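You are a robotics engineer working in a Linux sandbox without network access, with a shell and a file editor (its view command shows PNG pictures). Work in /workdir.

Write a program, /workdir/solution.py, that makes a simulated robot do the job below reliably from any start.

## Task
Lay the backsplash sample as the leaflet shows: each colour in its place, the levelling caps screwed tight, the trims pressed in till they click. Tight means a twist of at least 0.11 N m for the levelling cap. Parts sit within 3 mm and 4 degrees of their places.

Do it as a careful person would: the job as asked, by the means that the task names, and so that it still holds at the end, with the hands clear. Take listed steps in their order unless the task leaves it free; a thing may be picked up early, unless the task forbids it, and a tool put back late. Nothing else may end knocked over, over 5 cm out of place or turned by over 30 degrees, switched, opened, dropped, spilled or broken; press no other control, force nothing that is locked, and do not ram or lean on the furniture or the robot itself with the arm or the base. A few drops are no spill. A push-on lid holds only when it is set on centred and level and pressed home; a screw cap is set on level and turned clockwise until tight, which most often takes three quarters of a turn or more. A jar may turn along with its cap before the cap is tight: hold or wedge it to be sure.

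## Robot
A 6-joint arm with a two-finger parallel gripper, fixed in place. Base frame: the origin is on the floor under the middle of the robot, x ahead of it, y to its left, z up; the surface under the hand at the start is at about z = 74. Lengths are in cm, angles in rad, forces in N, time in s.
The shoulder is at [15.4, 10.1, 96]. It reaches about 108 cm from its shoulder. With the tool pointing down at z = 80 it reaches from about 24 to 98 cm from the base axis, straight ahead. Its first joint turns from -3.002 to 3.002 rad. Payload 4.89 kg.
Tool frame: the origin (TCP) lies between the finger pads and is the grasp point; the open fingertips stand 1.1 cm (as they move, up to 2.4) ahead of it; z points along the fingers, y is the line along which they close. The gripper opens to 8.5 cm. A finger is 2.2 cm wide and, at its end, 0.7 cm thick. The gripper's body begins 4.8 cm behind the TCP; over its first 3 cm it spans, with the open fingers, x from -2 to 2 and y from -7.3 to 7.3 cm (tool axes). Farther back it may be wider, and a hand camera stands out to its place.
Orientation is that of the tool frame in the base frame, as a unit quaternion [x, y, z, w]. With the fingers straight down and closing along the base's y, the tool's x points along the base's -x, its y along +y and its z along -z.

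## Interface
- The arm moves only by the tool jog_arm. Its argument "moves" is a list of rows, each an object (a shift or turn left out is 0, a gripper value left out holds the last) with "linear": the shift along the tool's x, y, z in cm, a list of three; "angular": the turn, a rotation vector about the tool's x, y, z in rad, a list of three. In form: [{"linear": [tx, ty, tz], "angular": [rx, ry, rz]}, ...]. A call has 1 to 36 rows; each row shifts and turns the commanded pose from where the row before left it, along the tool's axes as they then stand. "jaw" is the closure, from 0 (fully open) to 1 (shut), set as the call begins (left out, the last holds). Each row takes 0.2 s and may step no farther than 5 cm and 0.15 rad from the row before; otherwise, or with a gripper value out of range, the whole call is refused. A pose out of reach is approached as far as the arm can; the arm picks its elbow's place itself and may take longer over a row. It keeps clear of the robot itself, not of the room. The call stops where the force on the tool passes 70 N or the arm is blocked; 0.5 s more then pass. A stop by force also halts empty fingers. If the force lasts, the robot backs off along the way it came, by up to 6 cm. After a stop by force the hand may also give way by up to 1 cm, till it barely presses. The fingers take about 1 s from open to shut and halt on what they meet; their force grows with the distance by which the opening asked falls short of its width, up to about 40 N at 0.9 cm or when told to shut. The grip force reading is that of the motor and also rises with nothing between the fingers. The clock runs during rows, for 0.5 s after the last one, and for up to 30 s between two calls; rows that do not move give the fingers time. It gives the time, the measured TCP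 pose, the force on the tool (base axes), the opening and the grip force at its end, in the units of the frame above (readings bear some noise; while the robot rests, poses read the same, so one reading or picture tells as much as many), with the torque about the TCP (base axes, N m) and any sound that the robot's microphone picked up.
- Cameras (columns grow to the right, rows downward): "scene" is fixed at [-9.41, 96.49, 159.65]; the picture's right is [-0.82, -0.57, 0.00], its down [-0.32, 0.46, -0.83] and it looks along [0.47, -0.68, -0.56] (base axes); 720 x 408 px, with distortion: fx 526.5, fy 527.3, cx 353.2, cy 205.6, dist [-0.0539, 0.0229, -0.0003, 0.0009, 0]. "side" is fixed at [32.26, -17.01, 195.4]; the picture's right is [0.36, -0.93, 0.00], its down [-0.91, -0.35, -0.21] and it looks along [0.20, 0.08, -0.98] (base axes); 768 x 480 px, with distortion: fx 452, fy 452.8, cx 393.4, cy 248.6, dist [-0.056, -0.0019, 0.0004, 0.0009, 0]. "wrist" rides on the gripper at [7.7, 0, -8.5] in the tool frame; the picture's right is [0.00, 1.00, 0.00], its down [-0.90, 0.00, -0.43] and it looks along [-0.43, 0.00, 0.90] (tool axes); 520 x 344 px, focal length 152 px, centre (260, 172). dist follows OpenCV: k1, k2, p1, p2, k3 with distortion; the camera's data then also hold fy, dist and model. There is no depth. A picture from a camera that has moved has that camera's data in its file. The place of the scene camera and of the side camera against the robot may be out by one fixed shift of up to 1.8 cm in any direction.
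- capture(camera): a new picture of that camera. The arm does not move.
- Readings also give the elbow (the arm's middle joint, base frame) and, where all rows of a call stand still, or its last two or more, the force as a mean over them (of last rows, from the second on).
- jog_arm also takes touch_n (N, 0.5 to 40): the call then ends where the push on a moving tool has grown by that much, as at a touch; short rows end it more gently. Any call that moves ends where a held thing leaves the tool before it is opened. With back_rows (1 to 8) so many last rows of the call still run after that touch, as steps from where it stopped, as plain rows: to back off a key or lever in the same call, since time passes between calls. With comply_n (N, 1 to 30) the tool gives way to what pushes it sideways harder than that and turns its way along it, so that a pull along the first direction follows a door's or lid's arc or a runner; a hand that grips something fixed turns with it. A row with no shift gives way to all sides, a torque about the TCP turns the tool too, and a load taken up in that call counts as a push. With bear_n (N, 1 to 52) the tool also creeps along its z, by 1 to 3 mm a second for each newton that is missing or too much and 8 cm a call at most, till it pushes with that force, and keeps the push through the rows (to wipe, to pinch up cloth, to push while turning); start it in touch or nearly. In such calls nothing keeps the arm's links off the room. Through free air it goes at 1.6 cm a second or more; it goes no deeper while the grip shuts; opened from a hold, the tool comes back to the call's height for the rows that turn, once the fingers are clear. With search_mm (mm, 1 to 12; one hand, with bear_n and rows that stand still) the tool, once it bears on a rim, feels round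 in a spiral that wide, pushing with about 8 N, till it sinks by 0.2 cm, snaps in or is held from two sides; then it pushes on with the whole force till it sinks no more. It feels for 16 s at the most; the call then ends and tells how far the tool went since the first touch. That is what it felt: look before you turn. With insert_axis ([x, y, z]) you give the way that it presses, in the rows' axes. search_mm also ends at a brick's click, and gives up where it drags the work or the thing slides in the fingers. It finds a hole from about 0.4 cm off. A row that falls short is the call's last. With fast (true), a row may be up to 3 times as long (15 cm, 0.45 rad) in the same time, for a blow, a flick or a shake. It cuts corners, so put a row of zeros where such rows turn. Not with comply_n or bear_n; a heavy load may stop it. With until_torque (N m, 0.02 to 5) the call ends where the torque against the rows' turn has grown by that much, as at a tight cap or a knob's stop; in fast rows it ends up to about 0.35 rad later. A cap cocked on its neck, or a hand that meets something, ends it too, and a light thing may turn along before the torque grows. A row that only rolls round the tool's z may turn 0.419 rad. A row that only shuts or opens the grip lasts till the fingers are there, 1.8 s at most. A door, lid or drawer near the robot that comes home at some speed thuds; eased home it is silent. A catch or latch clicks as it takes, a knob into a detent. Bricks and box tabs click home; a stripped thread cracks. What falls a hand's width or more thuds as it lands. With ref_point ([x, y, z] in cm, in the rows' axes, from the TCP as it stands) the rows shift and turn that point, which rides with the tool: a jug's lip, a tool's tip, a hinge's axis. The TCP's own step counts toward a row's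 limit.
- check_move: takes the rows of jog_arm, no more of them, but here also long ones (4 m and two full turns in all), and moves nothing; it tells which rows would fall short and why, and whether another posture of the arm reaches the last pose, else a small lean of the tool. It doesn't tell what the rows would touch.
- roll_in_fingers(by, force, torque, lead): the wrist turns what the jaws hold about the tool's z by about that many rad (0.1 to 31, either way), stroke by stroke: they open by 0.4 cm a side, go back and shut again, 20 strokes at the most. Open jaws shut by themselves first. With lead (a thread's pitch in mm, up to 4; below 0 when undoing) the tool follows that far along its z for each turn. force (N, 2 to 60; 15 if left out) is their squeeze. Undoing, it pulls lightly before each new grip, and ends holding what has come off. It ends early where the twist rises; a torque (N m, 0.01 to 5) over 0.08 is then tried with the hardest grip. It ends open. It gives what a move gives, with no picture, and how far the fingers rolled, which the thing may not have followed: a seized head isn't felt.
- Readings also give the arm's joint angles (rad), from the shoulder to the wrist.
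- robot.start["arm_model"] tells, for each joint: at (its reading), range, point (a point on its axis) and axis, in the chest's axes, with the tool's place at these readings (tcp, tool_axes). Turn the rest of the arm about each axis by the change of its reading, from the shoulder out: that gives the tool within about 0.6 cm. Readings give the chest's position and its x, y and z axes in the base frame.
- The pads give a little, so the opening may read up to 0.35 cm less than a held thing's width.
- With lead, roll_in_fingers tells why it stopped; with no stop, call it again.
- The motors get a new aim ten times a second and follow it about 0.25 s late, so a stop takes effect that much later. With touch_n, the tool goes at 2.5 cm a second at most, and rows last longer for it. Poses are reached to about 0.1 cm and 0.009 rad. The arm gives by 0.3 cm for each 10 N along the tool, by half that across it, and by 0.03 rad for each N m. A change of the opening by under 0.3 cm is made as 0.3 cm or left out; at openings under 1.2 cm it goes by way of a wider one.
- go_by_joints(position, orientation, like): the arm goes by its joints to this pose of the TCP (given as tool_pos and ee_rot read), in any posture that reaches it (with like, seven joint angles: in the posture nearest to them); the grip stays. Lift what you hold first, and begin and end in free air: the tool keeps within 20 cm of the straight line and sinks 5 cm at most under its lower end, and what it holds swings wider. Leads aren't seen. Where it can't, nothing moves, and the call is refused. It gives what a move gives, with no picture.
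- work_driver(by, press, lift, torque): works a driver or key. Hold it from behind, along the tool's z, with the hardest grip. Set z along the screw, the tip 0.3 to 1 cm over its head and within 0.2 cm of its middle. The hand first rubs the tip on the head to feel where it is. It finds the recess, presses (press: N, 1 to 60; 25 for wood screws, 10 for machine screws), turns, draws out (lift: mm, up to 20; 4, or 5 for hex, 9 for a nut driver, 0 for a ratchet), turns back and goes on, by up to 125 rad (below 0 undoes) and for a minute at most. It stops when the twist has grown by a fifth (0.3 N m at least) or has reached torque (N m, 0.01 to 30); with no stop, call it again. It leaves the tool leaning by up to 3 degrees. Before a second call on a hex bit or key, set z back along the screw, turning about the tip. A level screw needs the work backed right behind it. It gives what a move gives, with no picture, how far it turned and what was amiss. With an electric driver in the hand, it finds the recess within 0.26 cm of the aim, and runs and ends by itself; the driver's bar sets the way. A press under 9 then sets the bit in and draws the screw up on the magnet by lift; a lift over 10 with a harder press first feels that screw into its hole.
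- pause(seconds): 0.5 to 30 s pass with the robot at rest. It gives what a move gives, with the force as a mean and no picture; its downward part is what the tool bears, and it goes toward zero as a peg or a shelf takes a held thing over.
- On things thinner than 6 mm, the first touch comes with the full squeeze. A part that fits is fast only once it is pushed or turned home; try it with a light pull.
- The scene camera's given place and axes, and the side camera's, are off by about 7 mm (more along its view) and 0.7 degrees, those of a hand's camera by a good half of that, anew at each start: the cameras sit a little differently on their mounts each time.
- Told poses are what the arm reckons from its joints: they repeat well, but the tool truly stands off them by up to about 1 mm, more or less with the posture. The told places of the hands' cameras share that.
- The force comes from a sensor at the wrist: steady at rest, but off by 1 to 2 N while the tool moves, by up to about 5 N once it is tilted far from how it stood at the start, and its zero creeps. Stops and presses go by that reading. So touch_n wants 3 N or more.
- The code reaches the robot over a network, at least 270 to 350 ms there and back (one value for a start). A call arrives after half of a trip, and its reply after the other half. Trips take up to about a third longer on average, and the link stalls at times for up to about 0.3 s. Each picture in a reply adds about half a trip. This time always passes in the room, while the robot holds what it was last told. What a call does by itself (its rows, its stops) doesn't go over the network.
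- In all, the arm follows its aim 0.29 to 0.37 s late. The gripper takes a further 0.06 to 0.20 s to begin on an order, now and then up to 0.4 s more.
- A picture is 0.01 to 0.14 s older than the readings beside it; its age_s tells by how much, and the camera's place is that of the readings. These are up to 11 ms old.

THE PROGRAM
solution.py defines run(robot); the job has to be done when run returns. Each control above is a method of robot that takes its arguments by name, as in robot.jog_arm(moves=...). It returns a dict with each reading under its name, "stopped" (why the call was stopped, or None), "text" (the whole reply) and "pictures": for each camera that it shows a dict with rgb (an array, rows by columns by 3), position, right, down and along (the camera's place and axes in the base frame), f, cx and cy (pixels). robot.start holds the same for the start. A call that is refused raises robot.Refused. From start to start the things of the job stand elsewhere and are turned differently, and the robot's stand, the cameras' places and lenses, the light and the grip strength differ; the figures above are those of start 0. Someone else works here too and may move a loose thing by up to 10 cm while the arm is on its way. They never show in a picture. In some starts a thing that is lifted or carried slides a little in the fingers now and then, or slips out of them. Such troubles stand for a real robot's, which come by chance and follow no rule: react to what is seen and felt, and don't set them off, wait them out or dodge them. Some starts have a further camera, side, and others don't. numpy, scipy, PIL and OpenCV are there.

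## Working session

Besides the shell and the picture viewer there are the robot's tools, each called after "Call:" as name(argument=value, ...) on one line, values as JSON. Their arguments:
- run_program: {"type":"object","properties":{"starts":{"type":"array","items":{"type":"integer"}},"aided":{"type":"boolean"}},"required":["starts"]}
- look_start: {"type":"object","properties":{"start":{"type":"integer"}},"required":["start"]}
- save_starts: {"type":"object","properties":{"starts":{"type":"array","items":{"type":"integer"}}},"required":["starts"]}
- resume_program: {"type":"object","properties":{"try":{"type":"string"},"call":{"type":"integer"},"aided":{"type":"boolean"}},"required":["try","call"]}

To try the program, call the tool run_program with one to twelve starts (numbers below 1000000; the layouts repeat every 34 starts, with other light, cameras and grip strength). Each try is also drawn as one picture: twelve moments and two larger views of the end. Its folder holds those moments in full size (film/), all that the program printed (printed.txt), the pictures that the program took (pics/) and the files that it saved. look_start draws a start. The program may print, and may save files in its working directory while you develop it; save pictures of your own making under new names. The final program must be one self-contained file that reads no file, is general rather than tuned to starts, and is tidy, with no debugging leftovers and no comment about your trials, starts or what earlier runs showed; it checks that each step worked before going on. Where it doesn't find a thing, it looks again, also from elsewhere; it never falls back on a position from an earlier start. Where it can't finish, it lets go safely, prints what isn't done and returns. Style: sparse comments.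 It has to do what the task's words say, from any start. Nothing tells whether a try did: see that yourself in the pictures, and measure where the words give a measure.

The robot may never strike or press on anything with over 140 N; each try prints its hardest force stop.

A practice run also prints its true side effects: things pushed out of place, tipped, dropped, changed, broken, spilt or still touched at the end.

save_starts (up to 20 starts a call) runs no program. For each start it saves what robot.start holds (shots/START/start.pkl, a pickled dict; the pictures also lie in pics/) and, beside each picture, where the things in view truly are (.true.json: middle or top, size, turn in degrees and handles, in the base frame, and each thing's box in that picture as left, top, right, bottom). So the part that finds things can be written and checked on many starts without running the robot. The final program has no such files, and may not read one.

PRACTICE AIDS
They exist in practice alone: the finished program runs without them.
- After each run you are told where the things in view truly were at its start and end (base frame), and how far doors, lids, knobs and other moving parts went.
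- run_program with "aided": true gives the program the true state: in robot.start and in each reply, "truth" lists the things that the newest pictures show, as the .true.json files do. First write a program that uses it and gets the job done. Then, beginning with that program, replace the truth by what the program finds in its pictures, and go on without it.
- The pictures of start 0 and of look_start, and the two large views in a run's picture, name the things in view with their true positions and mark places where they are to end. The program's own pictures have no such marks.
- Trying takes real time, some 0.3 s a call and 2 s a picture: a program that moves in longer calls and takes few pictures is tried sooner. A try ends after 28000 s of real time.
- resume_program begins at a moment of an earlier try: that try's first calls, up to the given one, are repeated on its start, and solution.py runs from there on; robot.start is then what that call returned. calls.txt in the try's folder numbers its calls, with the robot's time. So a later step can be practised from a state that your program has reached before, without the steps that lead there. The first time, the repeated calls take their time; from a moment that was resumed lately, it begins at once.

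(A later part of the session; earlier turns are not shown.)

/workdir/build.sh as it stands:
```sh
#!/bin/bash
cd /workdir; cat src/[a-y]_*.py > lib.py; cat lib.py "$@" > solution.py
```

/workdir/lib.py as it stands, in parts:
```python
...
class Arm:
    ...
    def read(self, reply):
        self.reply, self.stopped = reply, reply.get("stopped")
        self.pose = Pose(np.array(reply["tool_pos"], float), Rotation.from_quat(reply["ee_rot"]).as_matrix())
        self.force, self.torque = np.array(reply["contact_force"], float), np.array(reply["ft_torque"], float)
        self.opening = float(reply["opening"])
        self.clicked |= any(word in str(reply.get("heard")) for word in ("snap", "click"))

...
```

```bash
cd /workdir && cat src/f_hand.py
```

```text
# ---------------------------------------------------------------- looking, taking, carrying

class Worker:
    """Finds, takes and carries parts. held is the part in the fingers, with its pose in the tool frame."""

    def __init__(self, robot):
        self.arm = Arm(robot)
        self.room = self.held = None

    @property
    def board(self):
        return self.room.board

    @property
    def facing(self):
        """The yaw at which the hand looks at the board from the counter side."""
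        return self.board.yaw + np.pi / 2

    # Moving

    def move(self, *poses, **options):
        stopped = self.arm.move(*poses, **options)
        if self.held and (self.arm.opening < 0.8 or "left the tool" in (stopped or "")):
            raise Failed(f"the {self.held.name} left the fingers")
        if stopped and "touch_n" not in options:
            raise Failed("a move was " + stopped)
        return bool(stopped)

    def touch(self, pose, force, step=0.15):
        """Goes towards a pose until something is met. Tells whether that happened."""
        return self.move(pose, step=step, touch_n=force)

    def rise(self, height, step=1.0):
        self.move(self.arm.goal.shifted(height * UP), step=step, settle=0)

    def load(self, pose):
        """Points on the underside of the held part, with the tool at a pose."""
        return self.held.moved(pose @ self.held.pose).grid() if self.held else np.zeros((0, 3))

    def aloft(self, pose):
        """The pose, raised until fingers and load pass over everything on the table."""
        lowest = np.vstack([hand_balls(pose, self.arm.opening)[0][:FINGER_POINTS], self.load(pose)])[:, 2].min()
        tallest = max(part.body()[:, 2].max() for part in self.room.spacers + self.room.laid + self.room.loose)
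        return pose.shifted(UP * max(0.0, tallest + 1.0 - lowest))

    def from_leaflet(self, pose):
        centres, radii = hand_balls(pose, self.arm.opening)
        return np.r_[self.room.from_leaflet(centres) - radii, self.room.from_leaflet(self.load(pose))].min()

    def go(self, target):
        """Travels over the things on the table and round the leaflet."""
        start, end = self.aloft(self.arm.goal), self.aloft(target)
        needed = min(2.5, self.from_leaflet(start) - 0.2, self.from_leaflet(end) - 0.2)
        best = (-np.inf, None)
        for front in (99, 12, 6, 0, -6):
            route = [start, *(pose.shifted(-self.board.R[:, 1] * max(0, self.board.local(pose.p)[1] - front))
                              for pose in (start, end)), end]
            gap = min(self.from_leaflet(pose) for pose in self.arm.waypoints(route, 3, 0.2)[1:])
            best = max(best, (gap, route), key=lambda item: item[0])
            if gap >= needed:
                break
        self.move(*best[1], target)

    # Looking

    def viewpoint(self, point, height, yaws):
        """A pose from which the hand camera sees the point well."""
        out = azimuth(point)
        for back in (0, 2, 4, 7, 10, 14, 18, 24, 30):
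            for yaw in list(yaws) * (back < 7) + [out]:
                pose = Pose(at_height(point - back * heading(out), self.room.table_z + height),
                            leaning(yaw, min(0.4, max(0, back - 4) / 30), out))
                if reachable(pose) and self.room.clearance(pose, MAX_OPENING) > 1.5:
                    return pose
        return Pose(at_height(self.board([0, -5, 0]), self.room.table_z + 30), upright(azimuth(self.board.p)))

    def look_at(self, point, height, yaws):
        if self.arm.opening < 6.4:
            self.arm.grip(7.0)
        self.go(self.viewpoint(point, height, yaws))
        return self.arm.look()

    def find_board(self):
        """Finds the board from above and calibrates the hand camera on its edges. Returns the views taken."""
        arm = self.arm
        for angle, distance in ((0.2, 55), (-0.6, 55), (1.0, 55), (-0.2, 42), (0.6, 68), (-1.2, 55), (1.6, 55)):
            self.move(Pose(at_height(arm.goal.p, TABLE_Z + 40), arm.goal.R),
                      Pose(at_height(PIVOT + distance * heading(angle), TABLE_Z + 40), upright(angle)))
            view = arm.look()
            score, board = spot_board(view, TABLE_Z + BOARD_H)
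            if score < 0.55:
                continue
            balance_white(view, board)
            views = []
            for u, v, z, turn, lean in ((0, 0, 22, 0, 0), (0, -3, 16, 0, -0.4), (6, 0, 20, -1.57, 0),
                                        (8, 0, 9, -1.57, 0), (-8, 0, 9, 1.57, 0), (-6, 0, 20, 1.57, 0)):
                yaw = board.yaw + np.pi / 2 + turn
                self.move(Pose(board([u, v, z]), leaning(yaw, lean, yaw)))
                views.append(arm.look())
                if len(views) == 1:
                    score, board = spot_board(views[0], TABLE_Z + BOARD_H, board)
                    if score < 0.55:
                        break
            else:
                board, agree = fit_board(views, board, calibrate=True)
                if agree > 0.6:
                    self.room = Room(board)
                    return views
                arm.camera.correction = np.zeros(6)
        raise Failed("the board was not found")

    def track_board(self):
        """The board lies loose, so its place is measured again after every contact. Returns the view."""
        for height, back in ((17, 3.5), (22, 5)):
            view = self.look_at(self.board([0, -back, 0]), height, [self.facing])
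            clear = view.clear
            view.clear = clear & ~view.cover([part.body() for part in self.room.laid + self.room.loose], 1)
            board, agree = fit_board([view], self.board)
            view.clear = clear
            dbg("track", _r(self.board.local(board.p)[:2]), round(np.degrees(wrap(board.yaw - self.board.yaw)), 2), round(agree, 2))
            if agree > 0.45:
                self.room.move_board(board)
                self.scan_board(view)
                return view
        raise Failed("the board is not where it was")

    def scan_board(self, view):
        """Notes anything that lies on the board unaccounted for."""
        room = self.room
        for kind, colour in [("tile", colour) for colour in COLOURS] + [("cap", ""), ("short", "")]:
            part = Part(kind, sizes_of(kind)[0], self.board, colour, stray=True)
            for point in stray_spots(view, part, room.bodies(), self.board.p[2] + 1, 18, least=0.3)[:1]:
                if room.slab.distance(point) < 0 and not any(other.stray for other in room.loose):
                    dbg("NOTE scan", part.name, _r(self.board.local(point), 1))
                    room.loose.append(part.moved(level_pose(point, 0)))

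    def tour(self, shift=0.0):
        """Views that cover the whole table."""
        for u, v in ((-12, -14), (-38, -10), (-36, 14), (-8, 8), (16, 8), (38, 16), (40, -8), (14, -14)):
            point = self.board([u + shift, v + shift / 2, 0])
            point += heading(azimuth(point)) * max(0, 36 - radius(point))
            yield self.look_at(point, 35 - abs(shift) / 2, [self.facing + wrap(azimuth(point) - self.facing) / 2])

    def survey(self):
        """Finds the board, the leaflet and the parts."""
        views = self.find_board()
        self.rise(self.room.table_z + 35 - self.arm.goal.p[2], step=4)
        plans = [Plan(view, self.board) for view in views + list(self.tour())]
        score, leaflet = find_leaflet(plans)
        self.room.leaflet = leaflet if score > 0.5 else None
        for plan in plans:
            self.room.note(plan)
        dbg("board", _r(self.board.p), round(self.board.yaw, 4), "leaflet", self.room.leaflet and _r(self.board.local(self.room.leaflet.p), 1), [(p.colour or p.kind)[0] + str(p.sightings) for p in self.room.loose])

    def locate(self, part, view=None):
        """Finds a stray near its supposed place, or anywhere in a view. Returns it, or None."""
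        room, reach = self.room, 24 if view else 20
        if part in room.loose:
            room.loose.remove(part)
        view = view or self.look_at(part.centre, 26, [azimuth(part.centre)])
        for point in stray_spots(view, part, room.bodies(), self.board.p[2], reach)[:2]:
            yaws = azimuth(point) + np.array([2.0, 0.0, -2.0])
            views = [self.look_at(point + 2 * heading(yaw), 17, [yaw]) for yaw in yaws]
            found, filled = fit_stray(views + [view], part, room.bodies(), point)
            dbg_stray(self, part, found, filled, point, views + [view])
            if filled > 0.55 and found.body()[:, 2].min() > room.table_z - 1.2:
                if np.abs(found.grid()[:, 2] - room.table_z).max() < 0.45:
                    found.pose, found.stray = level_pose(at_height(found.pose.p, room.table_z), found.pose.yaw), False
                    found.seen_from = 99.0
                room.loose.append(found)
                return found
        return None

    def choose(self, kind, colour):
        """The handiest known part of a kind. If there is none, the table and the board are searched again."""
        def known():
            return [part for part in self.room.loose if (part.kind, part.colour) == (kind, colour)]
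        wanted = Part(kind, sizes_of(kind)[0], self.board, colour, stray=True)
        for shift in (0, 7, -7):
            for view in self.tour(shift) if not known() else ():
                self.room.note(Plan(view, self.board))
                if not known() and shift:
                    self.locate(wanted.moved(level_pose(view.tool.p, 0)), view)
                if known():
                    break
            if known() or self.locate(wanted):
                return min(known(), key=self.effort)
        raise Hopeless(f"no {wanted.name} was found")

    def effort(self, part):
        if part.stray or self.room.is_raised(part):
            return -20.0
        grasp = plan_grasp(self.room, part)
        return (grasp.cost if grasp else 10) + radius(part.pose.p) / 100 + 2 / part.sightings

    def measure(self, part):
        """Looks closely at a part that rests flat. Tells whether it was seen."""
        grasp, raised = plan_grasp(self.room, part), self.room.is_raised(part)
        yaw = (tool_yaw(grasp.pose) if grasp else part.pose.yaw) + np.pi / 2 * (part.kind == "long")
        for turn, height, ahead in ((0, 14, 0), (np.pi, 15, 0), (0, 12, 4)):
            yaws = [yaw + turn, yaw + turn + np.pi]
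            if part.kind == "long":
                yaws.sort(key=lambda y: abs(wrap(y - azimuth(part.pose.p))))
            view = self.look_at(part.pose.p + ahead * heading(yaws[0]), height + 2 * raised, yaws)
            if raised:
                fit, agree, ends = max((fit_part(view, replace(part, size=size)) for size in sizes_of(part.kind)),
                                       key=lambda fit: fit[1])
                if agree > 0.55 and ends:
                    part.pose, part.size = fit.pose, fit.size
                    return True
            elif part in self.room.note(Plan(view, self.board)):
                return True
            if part not in self.room.loose:
                break
        return False

    def inspect(self, part):
        """Measures a part from close by. Returns it, or None if it is gone."""
        was_stray = part.stray
        if was_stray:
            part = self.locate(part)
        if part is None or part.stray or self.measure(part):
            return part
        if part not in self.room.loose:
            return None
        return part if was_stray else self.locate(part)

    # Taking and leaving

    def pick(self, part, grasp, regrip=0.0):
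        """With regrip, a first squeeze low down centres the part, and the real grip is that much higher."""
        arm, was_stray = self.arm, part.stray
        arm.grip(grasp.opening)
        self.go(grasp.pose.nudged([0, 0, -3.2, 0, 0, 0]))
        part.stray = True
        if self.touch(grasp.pose, 5, step=0.4) and arm.pose.p[2] > grasp.pose.p[2] + (0.6 if was_stray else 0.25):
            raise Failed(f"a finger met something beside the {part.name}")
        arm.grip(0)
        if was_stray and part.is_trim and (arm.opening > 1.95) != part.lying:
            part.pose = part.pose.nudged([0, 0, (part.size[2] - part.size[1]) / 2, 0, 0, 0])
            part.size = part.size[[0, 2, 1]]
        if abs(arm.opening - grip_width(part)) > (0.6 if was_stray else 0.35):
            raise Failed(f"the {part.name} is not between the fingers")
        if regrip:
            arm.grip(arm.opening + 0.6)
            self.move(arm.goal.shifted(regrip * UP), step=0.5)
            arm.grip(0)
        self.room.loose.remove(part)
        self.held = part.moved(squared(arm.pose.inverse() @ part.pose, part))
        if was_stray and self.touch(arm.goal.shifted(1.0 * UP), 9, step=0.25):
            self.let_go()
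            raise Failed(f"the {part.name} is caught")
        self.rise(3.0)

    def holding_at(self, pose):
        """The tool pose that puts the held part at a pose."""
        return pose @ self.held.pose.inverse()

    def height_over(self, rest):
        return float((self.arm.pose @ self.held.pose).p[2] - rest.p[2])

    def sink(self, rest, force, step=0.15, beyond=0.7):
        """Lowers the held part towards its pose at rest until it bears. Returns the height that is left."""
        self.touch(self.holding_at(rest.shifted(-beyond * UP)), force, step)
        return self.height_over(rest)

    def let_go(self, spare=1.2):
        """Opens the fingers and draws them up. Returns the part, which counts as a stray until it is checked."""
        part, self.held = replace(self.held, pose=self.arm.pose @ self.held.pose, stray=True), None
        self.room.loose.append(part)
        self.arm.grip(self.arm.opening + spare)
        self.rise(2.5, step=0.6)
        return part

    def put_down(self, trusted=True):
        """Sets the held part on a free spot of the table."""
        if self.held.kind == "cap" and self.held.pose.R[2, 2] > -0.5:
            return self.tip_cap()
        yaw = (self.arm.goal @ self.held.pose).yaw
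        level = level_pose(at_height(self.arm.goal.p, self.room.table_z), yaw)
        rest = Pose(self.room.free_spot(self.held.moved(level)), level.R)
        self.go(self.holding_at(rest.shifted(2.0 * UP)))
        height = self.sink(rest, 4, step=0.25, beyond=1.5)
        part = self.let_go()
        part.pose, part.stray, part.seen_from = rest, not trusted or abs(height) > 0.5, 99.0

    def tip_cap(self):
        """Sets down a toppled cap with the hand swung over, so that it falls onto its next face."""
        spot = self.room.free_spot(self.held.moved(level_pose(at_height(self.arm.goal.p, self.room.table_z), 0)), 9)
        poses = [Pose(spot + 3.5 * UP, leaning(yaw, 1.0, yaw)) for yaw in np.arange(12) * np.pi / 6]
        pose = max(poses, key=lambda pose: min(self.room.clearance(pose, 5.5), 3) - 10 * (not reachable(pose, 6)))
        self.go(pose.shifted(3 * UP))
        self.touch(pose.shifted(-2 * UP), 3, step=0.25)
        self.let_go(2.6)
        self.rise(4.0)

    def drag(self, part, pose, shift):
        """Slides a part along with the shut fingers on its top."""
        was_stray = part.stray
        self.arm.grip(0)
        self.go(pose.shifted(2 * UP))
        part.stray = True
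        met = self.touch(pose.shifted(-UP * (1.0 if was_stray else 0.5)), 3)
        if not met or abs(self.arm.pose.p[2] - pose.p[2]) > (1.0 if was_stray else 0.55):
            raise Failed(f"the {part.name} is not under the fingertip")
        start = Pose(self.arm.pose.p - 0.3 * UP, self.arm.goal.R)
        self.move(start, settle=0)
        self.touch(start.shifted(shift), 12, step=0.5)
        self.rise(2.0)
        part.pose, part.stray = part.pose.shifted(shift), was_stray

    def fetch(self, part):
        """Brings a part that is too far off, hemmed in or askew to where it can be taken properly."""
        if part.stray:
            grasp = plan_rescue(self.room, part)
        else:
            grasp = plan_grasp(self.room, part, (0, -3, 3, -6, 6) if part.kind == "short" else None)
        dbg("fetch", part.name, part.stray, grasp and (_r(grasp.clearance), _r(grasp.opening), _r(part.pose.local(grasp.pose([0, 0, tip_ahead(grip_width(part))])), 1)))
        slide = None if grasp and (grasp.clearance > 0.1 or part.kind == "cap") else plan_drag(self.room, part)
        if slide:
            self.drag(part, *slide)
        elif grasp:
            self.pick(part, grasp)
            self.put_down()
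        else:
            part.stray = True
            raise Failed(f"there is no way to get at the {part.name}")

    def take(self, kind, colour=""):
        """Leaves a part of this kind in the fingers, held from straight above. Lying trims are taken by an end."""
        for _ in range(10):
            strays = [part for part in self.room.loose if part.stray]
            part = self.inspect(strays[0] if strays else self.choose(kind, colour))
            if part is None or not (part.stray or (part.kind, part.colour) == (kind, colour)):
                continue
            if part.stray:
                grasp = None
            elif part.lying:
                yaws = [self.facing + wrap(part.pose.yaw - self.facing, np.pi)] if self.room.is_raised(part) else None
                grasp = plan_grasp(self.room, part, (END_GRIP,), yaws)
            else:
                grasp = plan_grasp(self.room, part)
            if grasp and grasp.clearance > 0.1 and not grasp.lean:
                return self.pick(part, grasp, (HIGH_GRIP - DEEP_GRIP) * (part.is_trim and not part.lying))
            self.fetch(part)
        raise Failed(f"no {colour} {kind} could be taken")

    def check_hold(self):
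        """Looks whether the tile or cap still sits between the fingers as it was taken."""
        view = self.arm.look()
        guess = self.held.moved(view.tool @ self.held.pose)
        if guess.kind == "tile" and colour_of(view, guess) not in (guess.colour, "white"):
            self.held.colour = colour_of(view, guess)
            raise Failed("the tile in hand has another colour")
        fit, agree, _ = fit_part(view, guess, (0.5, 0.1, 0.2, 0, 0.03, 0.01))
        dbg("hold", guess.kind, guess.colour, _r(guess.pose.local(fit.pose.p)), _r(rotvec(guess.pose.R.T @ fit.pose.R), 3), round(agree, 2))
        if agree < 0.45 or flat(fit.pose.p - guess.pose.p) > 0.55:
            raise Failed(f"the {guess.name} sits badly in the fingers")

    def recover(self):
        """After a mishap: puts down what is still held, or frees the fingers and finds what fell."""
        arm = self.arm
        arm.wait(5)
        if self.held and arm.opening > 0.8:
            self.rise(1.0)
            self.put_down(trusted=False)
        else:
            lost, self.held = self.held, None
            if arm.opening > 0.5 and arm.reply["finger_force"] > 10:
                arm.grip(min(arm.opening + 1.0, MAX_OPENING))
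            if lost:
                dbg("LOST", lost.kind, _r(self.board.local(arm.pose.p), 1))
                self.room.loose.append(replace(lost, pose=arm.pose @ lost.pose, stray=True))
            self.rise(5.0)
```

```bash
cd /workdir && cat src/g_job.py; cat sum.py; cat ed.py
```

```text
# ---------------------------------------------------------------- the job

GROOVE_DEPTH, SEATED_TOP = 0.48, 2.02


class Job(Worker):
    def __init__(self, robot):
        super().__init__(robot)
        self.tiles, self.unpushed = {}, set()
        self.roll_side = None

    def bring(self, rest, height):
        """Carries the held part over its place, either way round. Returns the place, turned that way."""
        def effort(pose):
            tool = self.holding_at(pose)
            return (abs(tool_yaw(tool) - natural_yaw(tool.p)) + 0.1 * abs(tool_yaw(tool) - tool_yaw(self.arm.goal))
                    + 10 * (self.from_leaflet(tool) < 1))
        rest = min((Pose(rest.p, rest.R @ rot(UP * turn)) for turn in (0, np.pi)), key=effort)
        self.go(self.holding_at(rest.shifted(height * UP)))
        return rest

    def seat(self, rest, enough, tries):
        """Lowers the held part into a tight place, steered by the push of the edges that it lands on."""
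        arm, half = self.arm, self.held.size[:2] / 2
        arm.wait()
        free_force, free_torque, aim = arm.force, arm.torque, rest
        self.touch(self.holding_at(aim.shifted(1.2 * UP)), 4, step=0.45)
        for count in range(tries):
            if self.sink(aim, 5) > enough - 0.1:
                self.move(Pose(at_height(arm.goal.p, arm.pose.p[2] - 0.3), arm.goal.R), step=0.1, settle=4)
            height = self.height_over(rest)
            force = arm.force - free_force
            torque = 100 * (arm.torque - free_torque) - np.cross(arm.pose.R @ self.held.pose.p, force)
            push, spot = (force @ rest.R)[:2], (np.cross(UP, torque) @ rest.R)[:2] / max(force[2], 2)
            dbg("seat", self.held.kind, count, _r(rest.local(aim.p)[:2]), round(height, 2), "F", _r(force @ rest.R, 1), "spot", _r(spot, 1), "Tz", round(torque[2], 1))
            if height < enough:
                return
            step = np.clip(push / 1.5, -1, 1) - np.sign(spot) * ((np.abs(push) < 1) & (np.abs(spot) > half / 2 + 0.7))
            if flat(step) < 0.5:
                step = heading(2.4 * count)[:2]
            aim = aim.nudged([*0.08 * step, 0, 0, 0, 0.004 * np.clip(torque[2] / (3 * half[0]), -1, 1)])
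            self.rise(0.5, step=0.25)
            self.move(self.holding_at(aim.shifted((height + 0.3) * UP)), settle=0)
        raise Failed(f"the {self.held.name} does not go down into its place")

    def feel(self, point, yaw):
        """Touches down on a point with the shut fingers. Returns the height found over the board."""
        if self.arm.opening > 0.3:
            self.arm.grip(0)
        tool = Pose(point + UP * tip_ahead(0), upright(yaw))
        above = tool.shifted(1.1 * UP)
        if flat(self.arm.goal.p - tool.p) < 1.0:
            self.move(above, step=1.0, settle=0)
        else:
            self.go(above)
        self.touch(tool.shifted(-0.7 * UP), 3.5)
        return float(self.arm.pose.p[2] - tip_ahead(0) - self.board.p[2])

    def accept(self, part, pose):
        self.room.loose.remove(part)
        self.room.laid.append(part)
        part.pose, part.stray = pose, False

    # Tiles

    def slot(self, column, row, out=(0.0, 0.0)):
        return self.room.place(column * (PITCH_U + out[0]), row * (PITCH_V + out[1]))

    def lay_tile(self, column, row):
        """Outer tiles go down a little outwards, which leaves room for the fingers."""
        self.take("tile", dict(ROWS)[row][column + 1])
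        place = self.slot(column, row, (0.2, 0.6))
        rest = self.bring(place, POST_H + 0.7)
        self.check_hold()
        self.seat(rest, 0.42, 8)
        tile = self.let_go(0.42)
        top = self.feel(place.p + TILE[2] * UP, tool_yaw(self.arm.goal))
        dbg("top", column, row, round(top, 2))
        self.rise(1.0)
        if abs(top - TILE[2]) > 0.2:
            raise Failed(f"the {tile.name} does not lie flat")
        self.accept(tile, place)
        self.tiles[column, row] = tile
        self.unpushed |= {((column, row), axis) for axis in (0, 1) if (column, row)[axis]}

    def check_tiles(self):
        """Measures the board and its tiles. Tiles that are far off count as strays again."""
        views = [self.track_board()]
        for slot, tile in list(self.tiles.items()):
            for count in range(3):
                if count == len(views):
                    views.append(self.look_at(self.board.p, 16, [self.facing + (0, -np.pi / 2, np.pi / 2)[count]]))
                fit, agree, _ = fit_part(views[count], tile, tolerances=(0.5, 0.3, 0.2))
                if agree > 0.5 and colour_of(views[count], fit) == tile.colour:
                    tile.pose = fit.pose
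                    break
            else:
                tile.stray = True
            error, turn = self.tile_error(slot), wrap(tile.pose.yaw - self.board.yaw)
            dbg("tile", slot, tile.colour, count, round(agree, 2), _r(error), round(np.degrees(turn), 1))
            if tile.stray or abs(turn) > 0.15 or (np.abs(error) > np.where(slot, 2.0, 0.6)).any():
                dbg("NOTE off", slot, tile.name)
                tile.stray = True
                self.room.laid.remove(tile)
                self.room.loose.append(self.tiles.pop(slot))

    def tile_error(self, slot):
        return self.slot(*slot).local(self.tiles[slot].pose.p)[:2]

    def push_tile(self, slot, axis):
        """Pushes an outer tile home along u (axis 0) or v (axis 1) with the narrow sides of both fingers."""
        tile, opening = self.tiles[slot], (2.6, 6.0)[axis]
        outwards = slot[axis] * self.board.R[:, axis]
        if abs(self.arm.opening - opening) > 0.3:
            self.arm.grip(opening)
        off = (tile.pose.p - self.slot(*slot).p) @ outwards
        edge = tile.pose.p + outwards * (TILE[axis] / 2 + FINGER_HALF) + UP * (0.3 + tip_ahead(opening))
        middle = natural_yaw(edge)
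        start = Pose(edge + 0.9 * outwards, upright(middle + wrap(bearing(outwards) - middle, np.pi)))
        self.go(start.shifted(1.2 * UP))
        if self.touch(start, 4, step=0.3):
            raise Failed("a finger came down on a tile")
        self.touch(start.shifted(outwards * (0.05 - 0.9 - off)), 4)
        left = (self.arm.pose.p - edge) @ outwards + off
        dbg("pushed", slot, axis, round(off, 2), round(left, 2), bool(self.arm.stopped))
        tile.pose = tile.pose.shifted(outwards * min(left - off, 0))
        self.unpushed.discard((slot, axis))
        self.move(start.shifted(-0.4 * outwards), start.shifted(1.5 * UP - 0.4 * outwards), step=0.8, settle=0)

    def lay_rows(self, rows):
        """Lays the tiles that these rows lack and pushes all of them home."""
        slots, rounds = [(column, row) for row in rows for column in (0, -1, 1)], 0
        for _ in range(12):
            self.check_tiles()
            empty = [slot for slot in slots if slot not in self.tiles]
            if empty:
                self.lay_tile(*empty[0])
                continue
            pushes = [(slot, axis) for axis, slot in product((1, 0), slots) if (slot, axis) in self.unpushed
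                      or self.tile_error(slot)[axis] * slot[axis] > 0.2 + 0.05 * rounds]
            if not pushes:
                return
            for slot, axis in pushes:
                self.push_tile(slot, axis)
            rounds += 1
        raise Failed("the tiles do not stay in their places")

    # Caps

    def screw_cap(self, column, row):
        arm = self.arm
        self.track_board()
        self.take("cap")
        post = self.room.place(column * PITCH_U / 2, row * PITCH_V / 2)
        rest = self.bring(post.shifted(1.94 * UP), 1.6)
        self.check_hold()
        self.move(self.holding_at(rest.shifted(1.1 * UP)), step=0.5)
        if self.sink(rest, 4) > 0.5:
            arm.wait(4, bear_n=6, search_mm=4)
            arm.goal = arm.pose
            dbg("searched", round(self.height_over(rest), 2), arm.stopped)
        dbg("cap on", round(self.height_over(rest), 2))
        if not -0.3 < self.height_over(rest) < 0.5:
            raise Failed("the cap does not sit on its post")
        cap, self.held = self.held, None
        for _ in range(3):
            arm.roll(by=25, force=20, torque=0.25, lead=3)
            tight = "torque asked" in (arm.stopped or "")
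            dbg("roll", arm.stopped, round((arm.pose @ cap.pose).p[2] - self.board.p[2], 2))
            if tight:
                break
        yaw = tool_yaw(arm.goal)
        cap = replace(cap, pose=level_pose(arm.pose(cap.pose.p), yaw), stray=True)
        self.room.loose.append(cap)
        self.rise(2.5, step=0.6)
        top = self.feel(at_height(cap.pose.p, self.board.p[2] + TILE[2] + CAP_H), yaw)
        dbg("cap top", round(top, 2))
        self.rise(1.0)
        if not tight or abs(top - TILE[2] - CAP_H) > 0.2:
            self.unscrew(cap.pose.shifted(UP * (self.board.p[2] + top - CAP_H - cap.pose.p[2])), cap)
            raise Failed("the cap did not come down tight on the tiles")
        self.accept(cap, post.shifted(TILE[2] * UP))

    def unscrew(self, pose, cap):
        """Leaves the cap in the fingers."""
        arm = self.arm
        arm.grip(4.0)
        self.move(Pose(pose.p + UP * (0.9 + tip_ahead(2 * CAP_R)), upright(natural_yaw(pose.p))), step=0.5)
        arm.roll(by=-25, force=40, torque=1.0, lead=-3)
        arm.grip(0)
        self.room.loose.remove(cap)
        self.held = cap.moved(Pose(UP * (0.9 + tip_ahead(2 * CAP_R)), rot([np.pi, 0, 0])))
        if self.touch(arm.goal.shifted(2.5 * UP), 6):
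            self.let_go()
            raise Hopeless("a cap is stuck on its post")

    # Trims

    def roll_poses(self, side):
        """Poses of the held trim from flat to nearly a quarter turn, over the front tiles and overhanging them."""
        width, height = self.held.size[1:]
        ahead = -np.sign(self.held.pose.R[0, 0])
        poses = []
        for share in np.linspace(0, 1, 8):
            angle = np.radians(70) * share
            R = self.board.R @ rot([0, side * angle, 0]) @ rot(UP * ahead * np.pi / 2)
            over = TILE[2] + width / 2 * np.sin(angle) + height / 2 * np.cos(angle) + 4 - 2.8 * share
            poses.append(Pose(self.board([side * 11.5, -5.5, over]) - R[:, 2] * height / 2, R))
        return poses

    def quarter_turn(self):
        """Tips the trim, held by one end, onto its next face on top of the tiles."""
        def room_for(side):
            tools = [self.holding_at(pose) for pose in self.roll_poses(side)]
            centres, radii = (part[FINGER_POINTS:] for part in hand_balls(tools[-1].shifted(-1.2 * UP), 4.5))
            gaps = np.minimum(self.room.from_things(centres), centres[:, 2] - self.room.table_z) - radii
            return min(gaps[:-3].min(), 1.0) + 0.05 * gaps[-3:].min() - 10 * (not all(map(reachable, tools)))
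        side = self.roll_side = self.roll_side or max((-1, 1), key=room_for)
        poses = self.roll_poses(side)
        self.go(self.holding_at(poses[0]))
        self.move(*map(self.holding_at, poses[1:]))
        height = self.sink(poses[-1].shifted(-1.2 * UP), 3)
        dbg("rolled", side, round(height, 2))
        trim, self.held = self.held, None
        self.room.loose.append(replace(trim, size=trim.size[[0, 2, 1]], stray=False,
                                       pose=self.room.place(side * 12, -5.5, TILE[2], np.pi / 2)))
        self.arm.grip(grip_width(trim) + 1.8)
        past_end = trim.size[0] / 2 + END_GRIP + 2
        self.move(self.arm.goal.shifted(-past_end * self.board.R[:, 1]), step=1.5, settle=0)
        self.rise(6.0, step=2.0)
        self.move(Pose(self.arm.goal.p + 3 * UP, upright(self.facing)), settle=0)

    def press(self, point, yaw):
        """Presses on a trim until it clicks or is plainly down. Returns the height of its top."""
        arm = self.arm
        first = self.feel(point, yaw)
        if first > SEATED_TOP + 0.3:
            raise Failed("the trim is not in its groove")
        while not arm.clicked and arm.force[2] < 50 and arm.pose.p[2] - arm.goal.p[2] < 2.4:
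            self.move(arm.goal.shifted(-0.4 * UP), step=0.15)
        force = arm.force[2]
        top = self.feel(point, yaw)
        dbg("press", round(first, 2), arm.clicked, round(force, 1), round(top, 2))
        self.rise(1.0)
        return top

    def fit_trim(self, side):
        """Fits the trim on the left (-1), at the back (0) or on the right (1). It only clicks one way up."""
        for _ in range(4):
            self.track_board()
            self.take("short" if side else "long")
            while self.held.lying:
                self.quarter_turn()
                self.take("short" if side else "long")
            place = self.room.place(side * (FACE_U + GROOVE / 2), (not side) * (FACE_V + GROOVE / 2),
                                    -GROOVE_DEPTH, side * np.pi / 2)
            self.arm.clicked = False
            self.seat(self.bring(place, GROOVE_DEPTH + TILE[2] + 0.6), 0.2, 12)
            trim, yaw = self.let_go(1.1), tool_yaw(self.arm.goal)
            top = self.press(place(UP * TRIM_H), yaw)
            if top > SEATED_TOP + 0.15:
                raise Failed(f"the {trim.name} does not go down")
            trim.pose, trim.stray = place, False
            if self.arm.clicked:
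                self.accept(trim, place)
                self.roll_side = None
                return
            self.pick(trim, plan_grasp(self.room, trim, (END_GRIP,), [self.facing] if side else None, HIGH_GRIP))
            self.quarter_turn()
        raise Failed("the trim does not click")

    # The whole job

    def attempt(self, step, *arguments):
        problem = None
        for _ in range(12):
            try:
                if problem:
                    self.recover()
                return step(*arguments)
            except Hopeless:
                raise
            except Failed as failure:
                problem = failure
                dbg("PROBLEM", step.__name__, problem)
        raise Hopeless(problem)

    def steps(self):
        rows = [row for row, _ in ROWS]
        for count, name in enumerate(("middle", "back", "front"), 1):
            yield f"the {name} row", self.lay_rows, rows[:count]
        for column, row in POSTS:
            yield f"the {'back' if row > 0 else 'front'} {'right' if column > 0 else 'left'} cap", self.screw_cap, column, row
        for side, name in ((0, "back"), (-1, "left"), (1, "right")):
            yield f"the {name} trim", self.fit_trim, side


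def run(robot):
    job = Job(robot)
    _STATE["job"] = job
    left = list(job.steps())
    try:
        job.survey()
        while left:
            job.attempt(*left[0][1:])
            left.pop(0)
        dbg_end(job)
    except Failed as problem:
        print("Not done:", ", ".join(name for name, *_ in left), "-", problem)
    job.rise(10)
    dbg('END', job.arm.reply['time'])
import sys,glob,re,os
for d in sorted(glob.glob('runs/%s_start*'%sys.argv[1]),key=lambda d:int(d.split('start')[1])):
    o=[]; c=''
    for l in open(d+'/log.txt'):
        w=l.split()
        if l.startswith('  c'): c=w[0]; continue
        nums=[float(x) for x in re.findall(r'-?\d+\.?\d*',l)]
        if w[0] in('PROBLEM','LOST','END','NOTE'): o.append(c+' '+l.strip().replace('; the commanded pose is now the measured one','').replace('a move was stopped: ','')[:110])
        elif w[0]=='board' and 'None' in l: o.append('NOLEAFLET')
        elif w[0]=='hold' and (abs(nums[0])>0.35 or abs(nums[2])>0.12 or abs(nums[4])>0.03 or nums[6]<0.5): o.append(c+' '+l.strip())
        elif w[0]=='searched': o.append('srch%.2f'%nums[0])
        elif w[0]=='top' and abs(nums[0]-1.04)>0.1: o.append(c+' '+l.strip())
        elif l.startswith('cap top') and abs(nums[0]-3.73)>0.1: o.append(c+' '+l.strip())
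        elif w[0]=='roll' and 'None' not in l and 'torque asked' not in l: o.append(c+' '+l.strip()[:80])
        elif w[0]=='tile' and (w[3]!=w[4] or nums[2]<0.5 or max(abs(nums[3]),abs(nums[4]))>0.22 or abs(nums[5])>2): o.append(c+' '+l.strip())
        elif w[0]=='insert': o.append('i(%s,%s)%.2f'%(w[1],w[2],nums[2]))
        elif w[0]=='press': o.append('P'+'/'.join(w[1:]))
        elif w[0]=='rolled': o.append('R'+w[1])
    print(d.split('_')[1],' '.join(o), '|',open(d+'/printed.txt').read().strip()[-300:])
def sub(p, *pairs):
    s=open(p).read()
    for a,b in pairs:
        assert s.count(a)==1,(p,a,s.count(a))
        s=s.replace(a,b)
    open(p,'w').write(s)
def between(p,a,b,new):
    s=open(p).read(); i=s.index(a); j=s.index(b,i) if b else len(s); open(p,'w').write(s[:i]+new+s[j:])
```

```bash
cd /workdir && cat > sum.py <<'E'
import sys,glob,re,os
def final(rows):
    want={}
    for row,cols in ((0,("white","amber","teal")),(1,("teal","white","amber")),(-1,("amber","teal","white"))):
        for c,col in zip((-1,0,1),cols): want[c,row]=col
    worst=0; wy=0; n=0; bad=[]
    for w in rows:
        name=w[1]; u,v,z,yaw,tilt=[float(x) for x in w[2:7]]
        if 'tile' in name:
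            c,r=round(u/10.4),round(v/5.4); n+=1
            e=max(abs(u-c*10.4),abs(v-r*5.4)); worst=max(worst,e); wy=max(wy,abs(yaw))
            if want.get((c,r),'?') not in name or abs(z-0.5)>0.12 or e>0.25: bad.append(' '.join(w[1:]))
        elif 'cap' in name:
            n+=1
            if abs(z-2.35)>0.13 or abs(abs(u)-5.2)>0.2 or abs(abs(v)-2.7)>0.2: bad.append(' '.join(w[1:]))
        elif 'trim' in name:
            n+=1
            if abs(z-0.77)>0.1: bad.append(' '.join(w[1:]))
    return 'FIN n%d e%.2f y%.1f %s'%(n,worst,wy,bad or '')
for d in sorted(glob.glob('runs/%s_start*'%sys.argv[1]),key=lambda d:int(d.split('start')[1])):
    o=[]; c=''; fin=[]; seat=None
    for l in open(d+'/log.txt'):
        w=l.split()
        if l.startswith('  c'): c=w[0]; continue
        nums=[float(x) for x in re.findall(r'-?\d+\.?\d*',l)]
        if w[0]!='seat' and seat:
            if seat[1]>0: o.append('seat-%s*%d'%(seat[0],seat[1]+1))
            seat=None
        if w[0] in('PROBLEM','LOST','END','NOTE','STRAY'): o.append(c+' '+l.strip().replace('; the commanded pose is now the measured one','').replace('a move was stopped: ','')[:110])
        elif w[0]=='board' and 'None' in l: o.append('NOLEAFLET')
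        elif w[0]=='hold' and (abs(nums[0])>0.4 or abs(nums[2])>0.3 or abs(nums[4])>0.05 or nums[6]<0.5): o.append(c+' '+l.strip())
        elif w[0]=='searched': o.append('srch%.2f'%nums[0])
        elif w[0]=='seat': seat=(w[1],int(w[2]))
        elif w[0]=='track' and (max(abs(nums[0]),abs(nums[1]))>0.1 or abs(nums[2])>0.3 or nums[3]<0.6): o.append(c+' '+l.strip())
        elif w[0]=='top' and abs(nums[2]-1.04)>0.1: o.append(c+' '+l.strip())
        elif l.startswith('cap top') and abs(nums[0]-3.73)>0.1: o.append(c+' '+l.strip())
        elif w[0]=='roll' and 'None' not in l and 'torque asked' not in l: o.append(c+' '+l.strip()[:80])
        elif w[0]=='tile' and (nums[2]>0 or abs(nums[6])>2): o.append(c+' '+l.strip())
        elif w[0]=='pushed' and abs(nums[4])>0.2: o.append(c+' '+l.strip())
        elif w[0]=='press': o.append('P'+'/'.join(w[1:]).replace('True','T').replace('False','F'))
        elif w[0]=='rolled': o.append('R'+w[1])
        elif w[0]=='fetch': o.append('f-'+w[1]+('S' if 'True' in l else ''))
        elif w[0]=='FINAL': fin.append(w)
    print('##',d.split('_')[1],' '.join(o),final(fin) if fin else '', '|',open(d+'/printed.txt').read().strip()[-300:])
E
./build.sh dev.py && python -c "import solution" && rm -f log.txt
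```

```text
(no output)
```

Call:
run_program(starts=[1,33,0], aided=true)

```text
start 1: the program ran to its end; ended at 2110 s after 790 calls; force stops 0; side effects: none; picture: runs/022_start1/film.png
truly, at the start (base frame, cm): backsplash tile middle [54.5, 50.3, 74.5], turned 168.0 degrees; backsplash tile middle [66.0, 34.2, 74.5], turned 171.0 degrees; backsplash tile middle [88.5, 51.0, 74.5], turned -13.0 degrees; backsplash tile middle [41.9, -35.4, 74.5], turned -127.0 degrees; backsplash tile middle [72.9, 45.9, 74.5], turned 59.0 degrees; backsplash tile middle [47.1, 33.0, 74.5], turned 87.0 degrees; backsplash tile middle [59.0, 61.9, 74.5], turned 149.0 degrees; backsplash tile middle [42.0, -10.0, 74.5], turned 5.0 degrees; backsplash tile middle [73.7, -44.1, 74.5], turned 162.0 degrees; levelling cap middle [76.0, -16.4, 75.3], turned -15.0 degrees; levelling cap middle [52.3, -28.1, 75.3], turned 127.0 degrees; levelling cap middle [82.4, -7.8, 75.3], turned 141.0 degrees; levelling cap middle [53.7, -20.7, 75.3], turned 22.0 degrees; long trim middle [77.5, 11.1, 75.2], turned -90.0 degrees; short trim middle [69.0, -30.8, 74.7], turned 89.0 degrees; short trim middle [89.8, -26.4, 74.7], turned 35.0 degrees
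truly, at the end (base frame, cm): backsplash tile middle [57.1, 9.9, 76.5], turned 90.0 degrees; backsplash tile middle [62.6, 20.3, 76.5], turned -91.0 degrees; backsplash tile middle [57.2, 20.4, 76.5], turned 90.0 degrees; backsplash tile middle [67.9, 10.0, 76.5], turned -90.0 degrees; backsplash tile middle [62.5, 9.9, 76.5], turned 90.0 degrees; backsplash tile middle [67.9, 20.3, 76.5], turned 90.0 degrees; backsplash tile middle [68.0, -0.6, 76.5], turned 90.0 degrees; backsplash tile middle [62.6, -0.5, 76.5], turned -90.0 degrees; backsplash tile middle [57.1, -0.5, 76.5], turned 90.0 degrees; levelling cap middle [59.8, 15.1, 78.3], turned 88.0 degrees; levelling cap middle [65.2, 4.7, 78.3], turned 51.0 degrees; levelling cap middle [59.8, 4.7, 78.3], turned 36.0 degrees; levelling cap middle [65.2, 15.1, 78.3], turned -117.0 degrees; long trim middle [71.4, 9.9, 76.8], turned -90.0 degrees; short trim middle [62.5, 26.3, 76.8], turned -90.0 degrees; short trim middle [62.5, -6.4, 76.8], turned -90.0 degrees

start 33: the program ran to its end; ended at 1847 s after 674 calls; force stops 0; side effects: none; picture: runs/022_start33/film.png
truly, at the start (base frame, cm): backsplash tile middle [45.4, 41.5, 74.5], turned 26.0 degrees; backsplash tile middle [80.9, 32.0, 74.5], turned -119.0 degrees; backsplash tile middle [72.4, 59.4, 74.5], turned 76.0 degrees; backsplash tile middle [71.1, -14.1, 74.5], turned -4.0 degrees; backsplash tile middle [64.0, 34.8, 74.5], turned 4.0 degrees; backsplash tile middle [51.9, 52.6, 74.5], turned -161.0 degrees; backsplash tile middle [73.3, 48.6, 74.5], turned -13.0 degrees; backsplash tile middle [54.8, -19.2, 74.5], turned -9.0 degrees; backsplash tile middle [46.3, -32.2, 74.5], turned 99.0 degrees;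 levelling cap middle [74.5, -24.2, 75.3], turned 120.0 degrees; levelling cap middle [43.6, 8.9, 75.3], turned -110.0 degrees; levelling cap middle [81.0, -33.5, 75.3], turned -90.0 degrees; levelling cap middle [59.5, -41.5, 75.3], turned 169.0 degrees; long trim middle [82.5, 7.0, 75.2], turned -82.0 degrees; short trim middle [82.1, -20.8, 75.2], turned 0.0 degrees; short trim middle [90.1, -22.1, 74.7], turned -11.0 degrees
truly, at the end (base frame, cm): backsplash tile middle [68.1, 20.4, 76.5], turned 90.0 degrees; backsplash tile middle [57.1, -0.5, 76.5], turned 90.0 degrees; backsplash tile middle [57.3, 20.4, 76.5], turned 90.0 degrees; backsplash tile middle [62.7, 20.4, 76.5], turned 89.0 degrees; backsplash tile middle [62.6, 10.0, 76.5], turned -90.0 degrees; backsplash tile middle [57.1, 10.0, 76.5], turned 90.0 degrees; backsplash tile middle [67.9, -0.5, 76.5], turned -91.0 degrees; backsplash tile middle [62.7, -0.4, 76.5], turned -89.0 degrees; backsplash tile middle [68.0, 10.0, 76.5], turned 90.0 degrees; levelling cap middle [65.2, 4.8, 78.3], turned 42.0 degrees; levelling cap middle [65.3, 15.2, 78.3], turned -54.0 degrees; levelling cap middle [59.8, 4.8, 78.3], turned -166.0 degrees; levelling cap middle [59.9, 15.2, 78.3], turned 116.0 degrees; long trim middle [71.4, 9.9, 76.8], turned -90.0 degrees; short trim middle [62.5, -6.4, 76.8], turned 90.0 degrees; short trim middle [62.6, 26.3, 76.8], turned 90.0 degrees

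start 0: the program ran to its end; ended at 1588 s after 563 calls; force stops 0; side effects: none; picture: runs/022_start0/film.png
truly, at the start (base frame, cm): backsplash tile middle [79.9, 39.6, 74.5], turned -26.0 degrees; backsplash tile middle [71.0, 14.8, 74.5], turned 0.0 degrees; backsplash tile middle [44.2, 11.3, 74.5], turned 34.0 degrees; backsplash tile middle [45.1, -37.4, 74.5], turned 99.0 degrees; backsplash tile middle [58.1, 14.7, 74.5], turned 3.0 degrees; backsplash tile middle [49.6, 40.0, 74.5], turned -125.0 degrees; backsplash tile middle [85.0, 23.2, 74.5], turned 16.0 degrees; backsplash tile middle [56.4, -37.8, 74.5], turned -38.0 degrees; backsplash tile middle [52.8, -58.2, 74.5], turned -107.0 degrees; levelling cap middle [67.0, -35.3, 75.3], turned -19.0 degrees; levelling cap middle [82.5, -52.8, 75.3], turned -53.0 degrees; levelling cap middle [80.8, -24.0, 75.3], turned 128.0 degrees; levelling cap middle [61.2, -49.4, 75.3], turned 134.0 degrees; long trim middle [75.7, -10.2, 75.2], turned -90.0 degrees; short trim middle [74.3, -39.6, 75.2], turned 5.0 degrees; short trim middle [81.9, -40.0, 75.2], turned 16.0 degrees
truly, at the end (base frame, cm): backsplash tile middle [57.2, -10.0, 76.5], turned -90.0 degrees; backsplash tile middle [62.7, 0.5, 76.5], turned -92.0 degrees; backsplash tile middle [68.1, -20.4, 76.5], turned -90.0 degrees; backsplash tile middle [68.0, -9.9, 76.5], turned 90.0 degrees; backsplash tile middle [62.6, -9.9, 76.5], turned -90.0 degrees; backsplash tile middle [68.0, 0.5, 76.5], turned 90.0 degrees; backsplash tile middle [57.1, 0.4, 76.5], turned -90.0 degrees; backsplash tile middle [62.8, -20.4, 76.5], turned -88.0 degrees; backsplash tile middle [57.2, -20.4, 76.5], turned -90.0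 degrees; levelling cap middle [65.2, -4.8, 78.3], turned -96.0 degrees; levelling cap middle [59.8, -15.2, 78.3], turned -108.0 degrees; levelling cap middle [59.8, -4.8, 78.3], turned 49.0 degrees; levelling cap middle [65.2, -15.2, 78.3], turned 84.0 degrees; long trim middle [71.4, -9.9, 76.8], turned -90.0 degrees; short trim middle [62.5, 6.4, 76.8], turned 90.0 degrees; short trim middle [62.6, -26.3, 76.8], turned 90.0 degrees
```

```bash
cd /workdir && python sum.py 022
```

```text
## start0 c198 tile (-1, 1) teal 0 0.72 [-0.02, 0.3] -2.7 c206 tile (-1, 1) teal 0 0.72 [-0.05, 0.27] -2.5 c208 tile (-1, 1) teal 0 0.73 [-0.04, 0.27] -2.7 c229 tile (-1, 1) teal 0 0.72 [-0.04, 0.28] -3.2 c250 tile (-1, 0) white 0 0.83 [-0.12, 0.34] -2.2 c250 tile (-1, 1) teal 0 0.69 [-0.01, 0.37] -4.3 c271 tile (-1, 0) white 0 0.91 [-0.12, 0.32] -2.4 c271 tile (-1, 1) teal 0 0.72 [-0.03, 0.34] -3.9 c304 tile (-1, 0) white 0 0.88 [-0.13, 0.33] -2.4 c304 tile (-1, 1) teal 0 0.68 [-0.04, 0.36] -4.3 c312 tile (-1, 0) white 0 0.9 [-0.13, 0.34] -2.3 c312 tile (-1, 1) teal 0 0.67 [-0.03, 0.38] -3.7 c320 tile (-1, 0) white 0 0.83 [-0.12, 0.36] -2.4 c320 tile (-1, 1) teal 0 0.72 [-0.05, 0.34] -4.5 f-cap c432 STRAY long trim p71 at [0.3, 13.2, -0.9] fill 0.81 err [0.1, -0.1, -0.1] yaw -1 tilt 11/0 f-long c453 STRAY long trim p78 at [1.9, 14.3, -0.7] fill 0.79 err [0.2, 0.2, 0.1] yaw -1 tilt 8/0 f-longS c478 STRAY long trim p85 at [0.2, 15.2, -0.7] fill 0.80 err [0.2, -0.1, 0.1] yaw -0 tilt 8/0 P2.16/T/31.2/2.04 P2.15/T/16.0/2.06 P2.16/T/16.7/2.04 c563 END 1588.2 FIN n16 e0.20 y2.0 ['backsplash_tile -0.02 -5.39 0.52 -0.0 0', 'backsplash_tile -10.51 0.12 0.52 -2.0 0', 'backsplash_tile 10.39 5.5 0.52 -0.0 0', 'backsplash_tile -0.11 5.41 0.52 -0.0 0', 'backsplash_tile -0.11 0.01 0.52 -0.0 0', 'backsplash_tile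 -10.51 5.42 0.52 -0.0 0', 'backsplash_tile -10.42 -5.48 0.52 -0.0 0', 'backsplash_tile 10.39 0.2 0.52 2.0 0', 'backsplash_tile 10.38 -5.4 0.52 -0.0 0'] | 
## start1 c33 NOTE scan short trim [5.8, 5.2, 1.0] c56 NOTE scan short trim [12.9, 1.9, 1.0] c64 PROBLEM lay_rows the white tile is not between the fingers c77 STRAY white tile p26 at [-27.6, 12.3, -1.1] fill 0.98 err [-0.1, -0.1, 0.3] yaw 0 tilt 4/0 f-whiteS c96 STRAY white tile p30 at [-26.9, 9.0, -1.2] fill 0.99 err [-0.0, -0.1, 0.3] yaw -0 tilt 6/0 f-whiteS c115 STRAY white tile p34 at [-26.9, 5.9, -0.9] fill 0.98 err [-0.1, -0.1, 0.6] yaw -0 tilt 8/0 f-whiteS c134 STRAY white tile p38 at [-26.9, 6.0, -1.2] fill 0.99 err [-0.1, -0.1, 0.3] yaw 1 tilt 5/0 f-whiteS c166 NOTE scan short trim [13.2, 2.0, 1.0] c245 NOTE scan short trim [15.3, 2.9, 1.0] c268 tile (-1, 1) teal 0 0.82 [-0.16, 0.78] -2.3 c297 tile (-1, 1) teal 0 0.85 [-0.02, 0.15] -2.6 c299 tile (-1, 1) teal 0 0.85 [-0.02, 0.15] -2.7 c320 tile (-1, 1) teal 0 0.82 [0.0, 0.16] -2.8 f-amber c350 tile (-1, 1) teal 0 0.78 [0.0, 0.17] -2.7 c371 tile (-1, 1) teal 0 0.84 [-0.02, 0.15] -2.9 c396 tile (-1, 1) teal 0 0.82 [-0.0, 0.16] -3.0 c495 STRAY long trim p90 at [-1.4, 15.1, -0.5] fill 0.74 err [0.1, 0.1, 0.3] yaw -1 tilt 4/0 f-longS c520 STRAY long trim p97 at [6.2, 18.2, -0.6] fill 0.74 err [0.2, -0.0, 0.2] yaw -0 tilt 2/0 f-longS P2.18/T/23.1/2.07 R-1 P2.04/F/53.6/2.04 R-1 R-1 P2.17/T/18.2/2.05 R1 seat-short*12 c742 PROBLEM fit_trim the short trim does not go down into its place c759 STRAY short trim p114 at [24.3, 0.6, -2.0] fill 0.75 err [0.3, -0.4, -1.3] yaw -88 tilt 23/0 P2.17/T/16.9/2.06 c790 END 2110.2 FIN n16 e0.13 y0.9 ['backsplash_tile -0.02 -5.4 0.53 0.1 0', 'backsplash_tile -10.42 0.09 0.53 -0.9 0', 'backsplash_tile -10.52 -5.32 0.53 0.1 0', 'backsplash_tile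 -0.13 5.4 0.53 0.1 0', 'backsplash_tile -0.02 -0.0 0.53 0.1 0', 'backsplash_tile -10.43 5.39 0.53 0.1 0', 'backsplash_tile 10.47 5.51 0.53 0.1 0', 'backsplash_tile 10.38 0.11 0.53 0.1 0', 'backsplash_tile 10.38 -5.39 0.53 0.1 0'] | 
## start33 c153 tile (-1, 1) teal 0 0.84 [-0.11, 0.83] -2.6 c174 tile (-1, 1) teal 0 0.86 [-0.13, 0.86] -2.7 c203 tile (-1, 1) teal 0 0.72 [-0.1, 0.22] -3.6 c205 tile (-1, 1) teal 0 0.72 [-0.12, 0.21] -3.3 c226 tile (-1, 1) teal 0 0.69 [-0.09, 0.25] -3.0 c247 tile (-1, 1) teal 0 0.73 [-0.09, 0.23] -4.0 c268 tile (-1, 1) teal 0 0.81 [-0.1, 0.26] -3.4 c305 tile (-1, 1) teal 0 0.71 [-0.09, 0.23] -4.2 c410 STRAY long trim p70 at [2.7, 20.2, -0.7] fill 0.69 err [0.2, 0.2, 0.1] yaw -1 tilt 8/0 f-longS seat-long*12 c484 PROBLEM fit_trim the long trim does not go down into its place c501 STRAY long trim p77 at [-0.2, 18.2, -0.5] fill 0.75 err [0.2, 0.4, 0.3] yaw -1 tilt 2/0 f-longS P2.14/T/23.6/2.02 R1 P2.03/F/53.6/2.02 R1 R1 P2.14/T/18.1/2.05 P2.14/T/18.3/2.02 c674 END 1847.1 FIN n16 e0.18 y1.4 ['backsplash_tile -10.53 5.45 0.49 0.4 0', 'backsplash_tile 10.44 -5.42 0.49 0.4 0', 'backsplash_tile -10.46 -5.35 0.49 0.4 0', 'backsplash_tile -10.49 0.05 0.49 -0.6 0', 'backsplash_tile -0.09 0.02 0.49 0.4 0', 'backsplash_tile -0.06 -5.48 0.49 0.4 0', 'backsplash_tile 10.37 5.38 0.49 -0.6 0', 'backsplash_tile 10.31 0.18 0.49 1.4 0', 'backsplash_tile -0.13 5.42 0.49 0.4 0'] | 
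```

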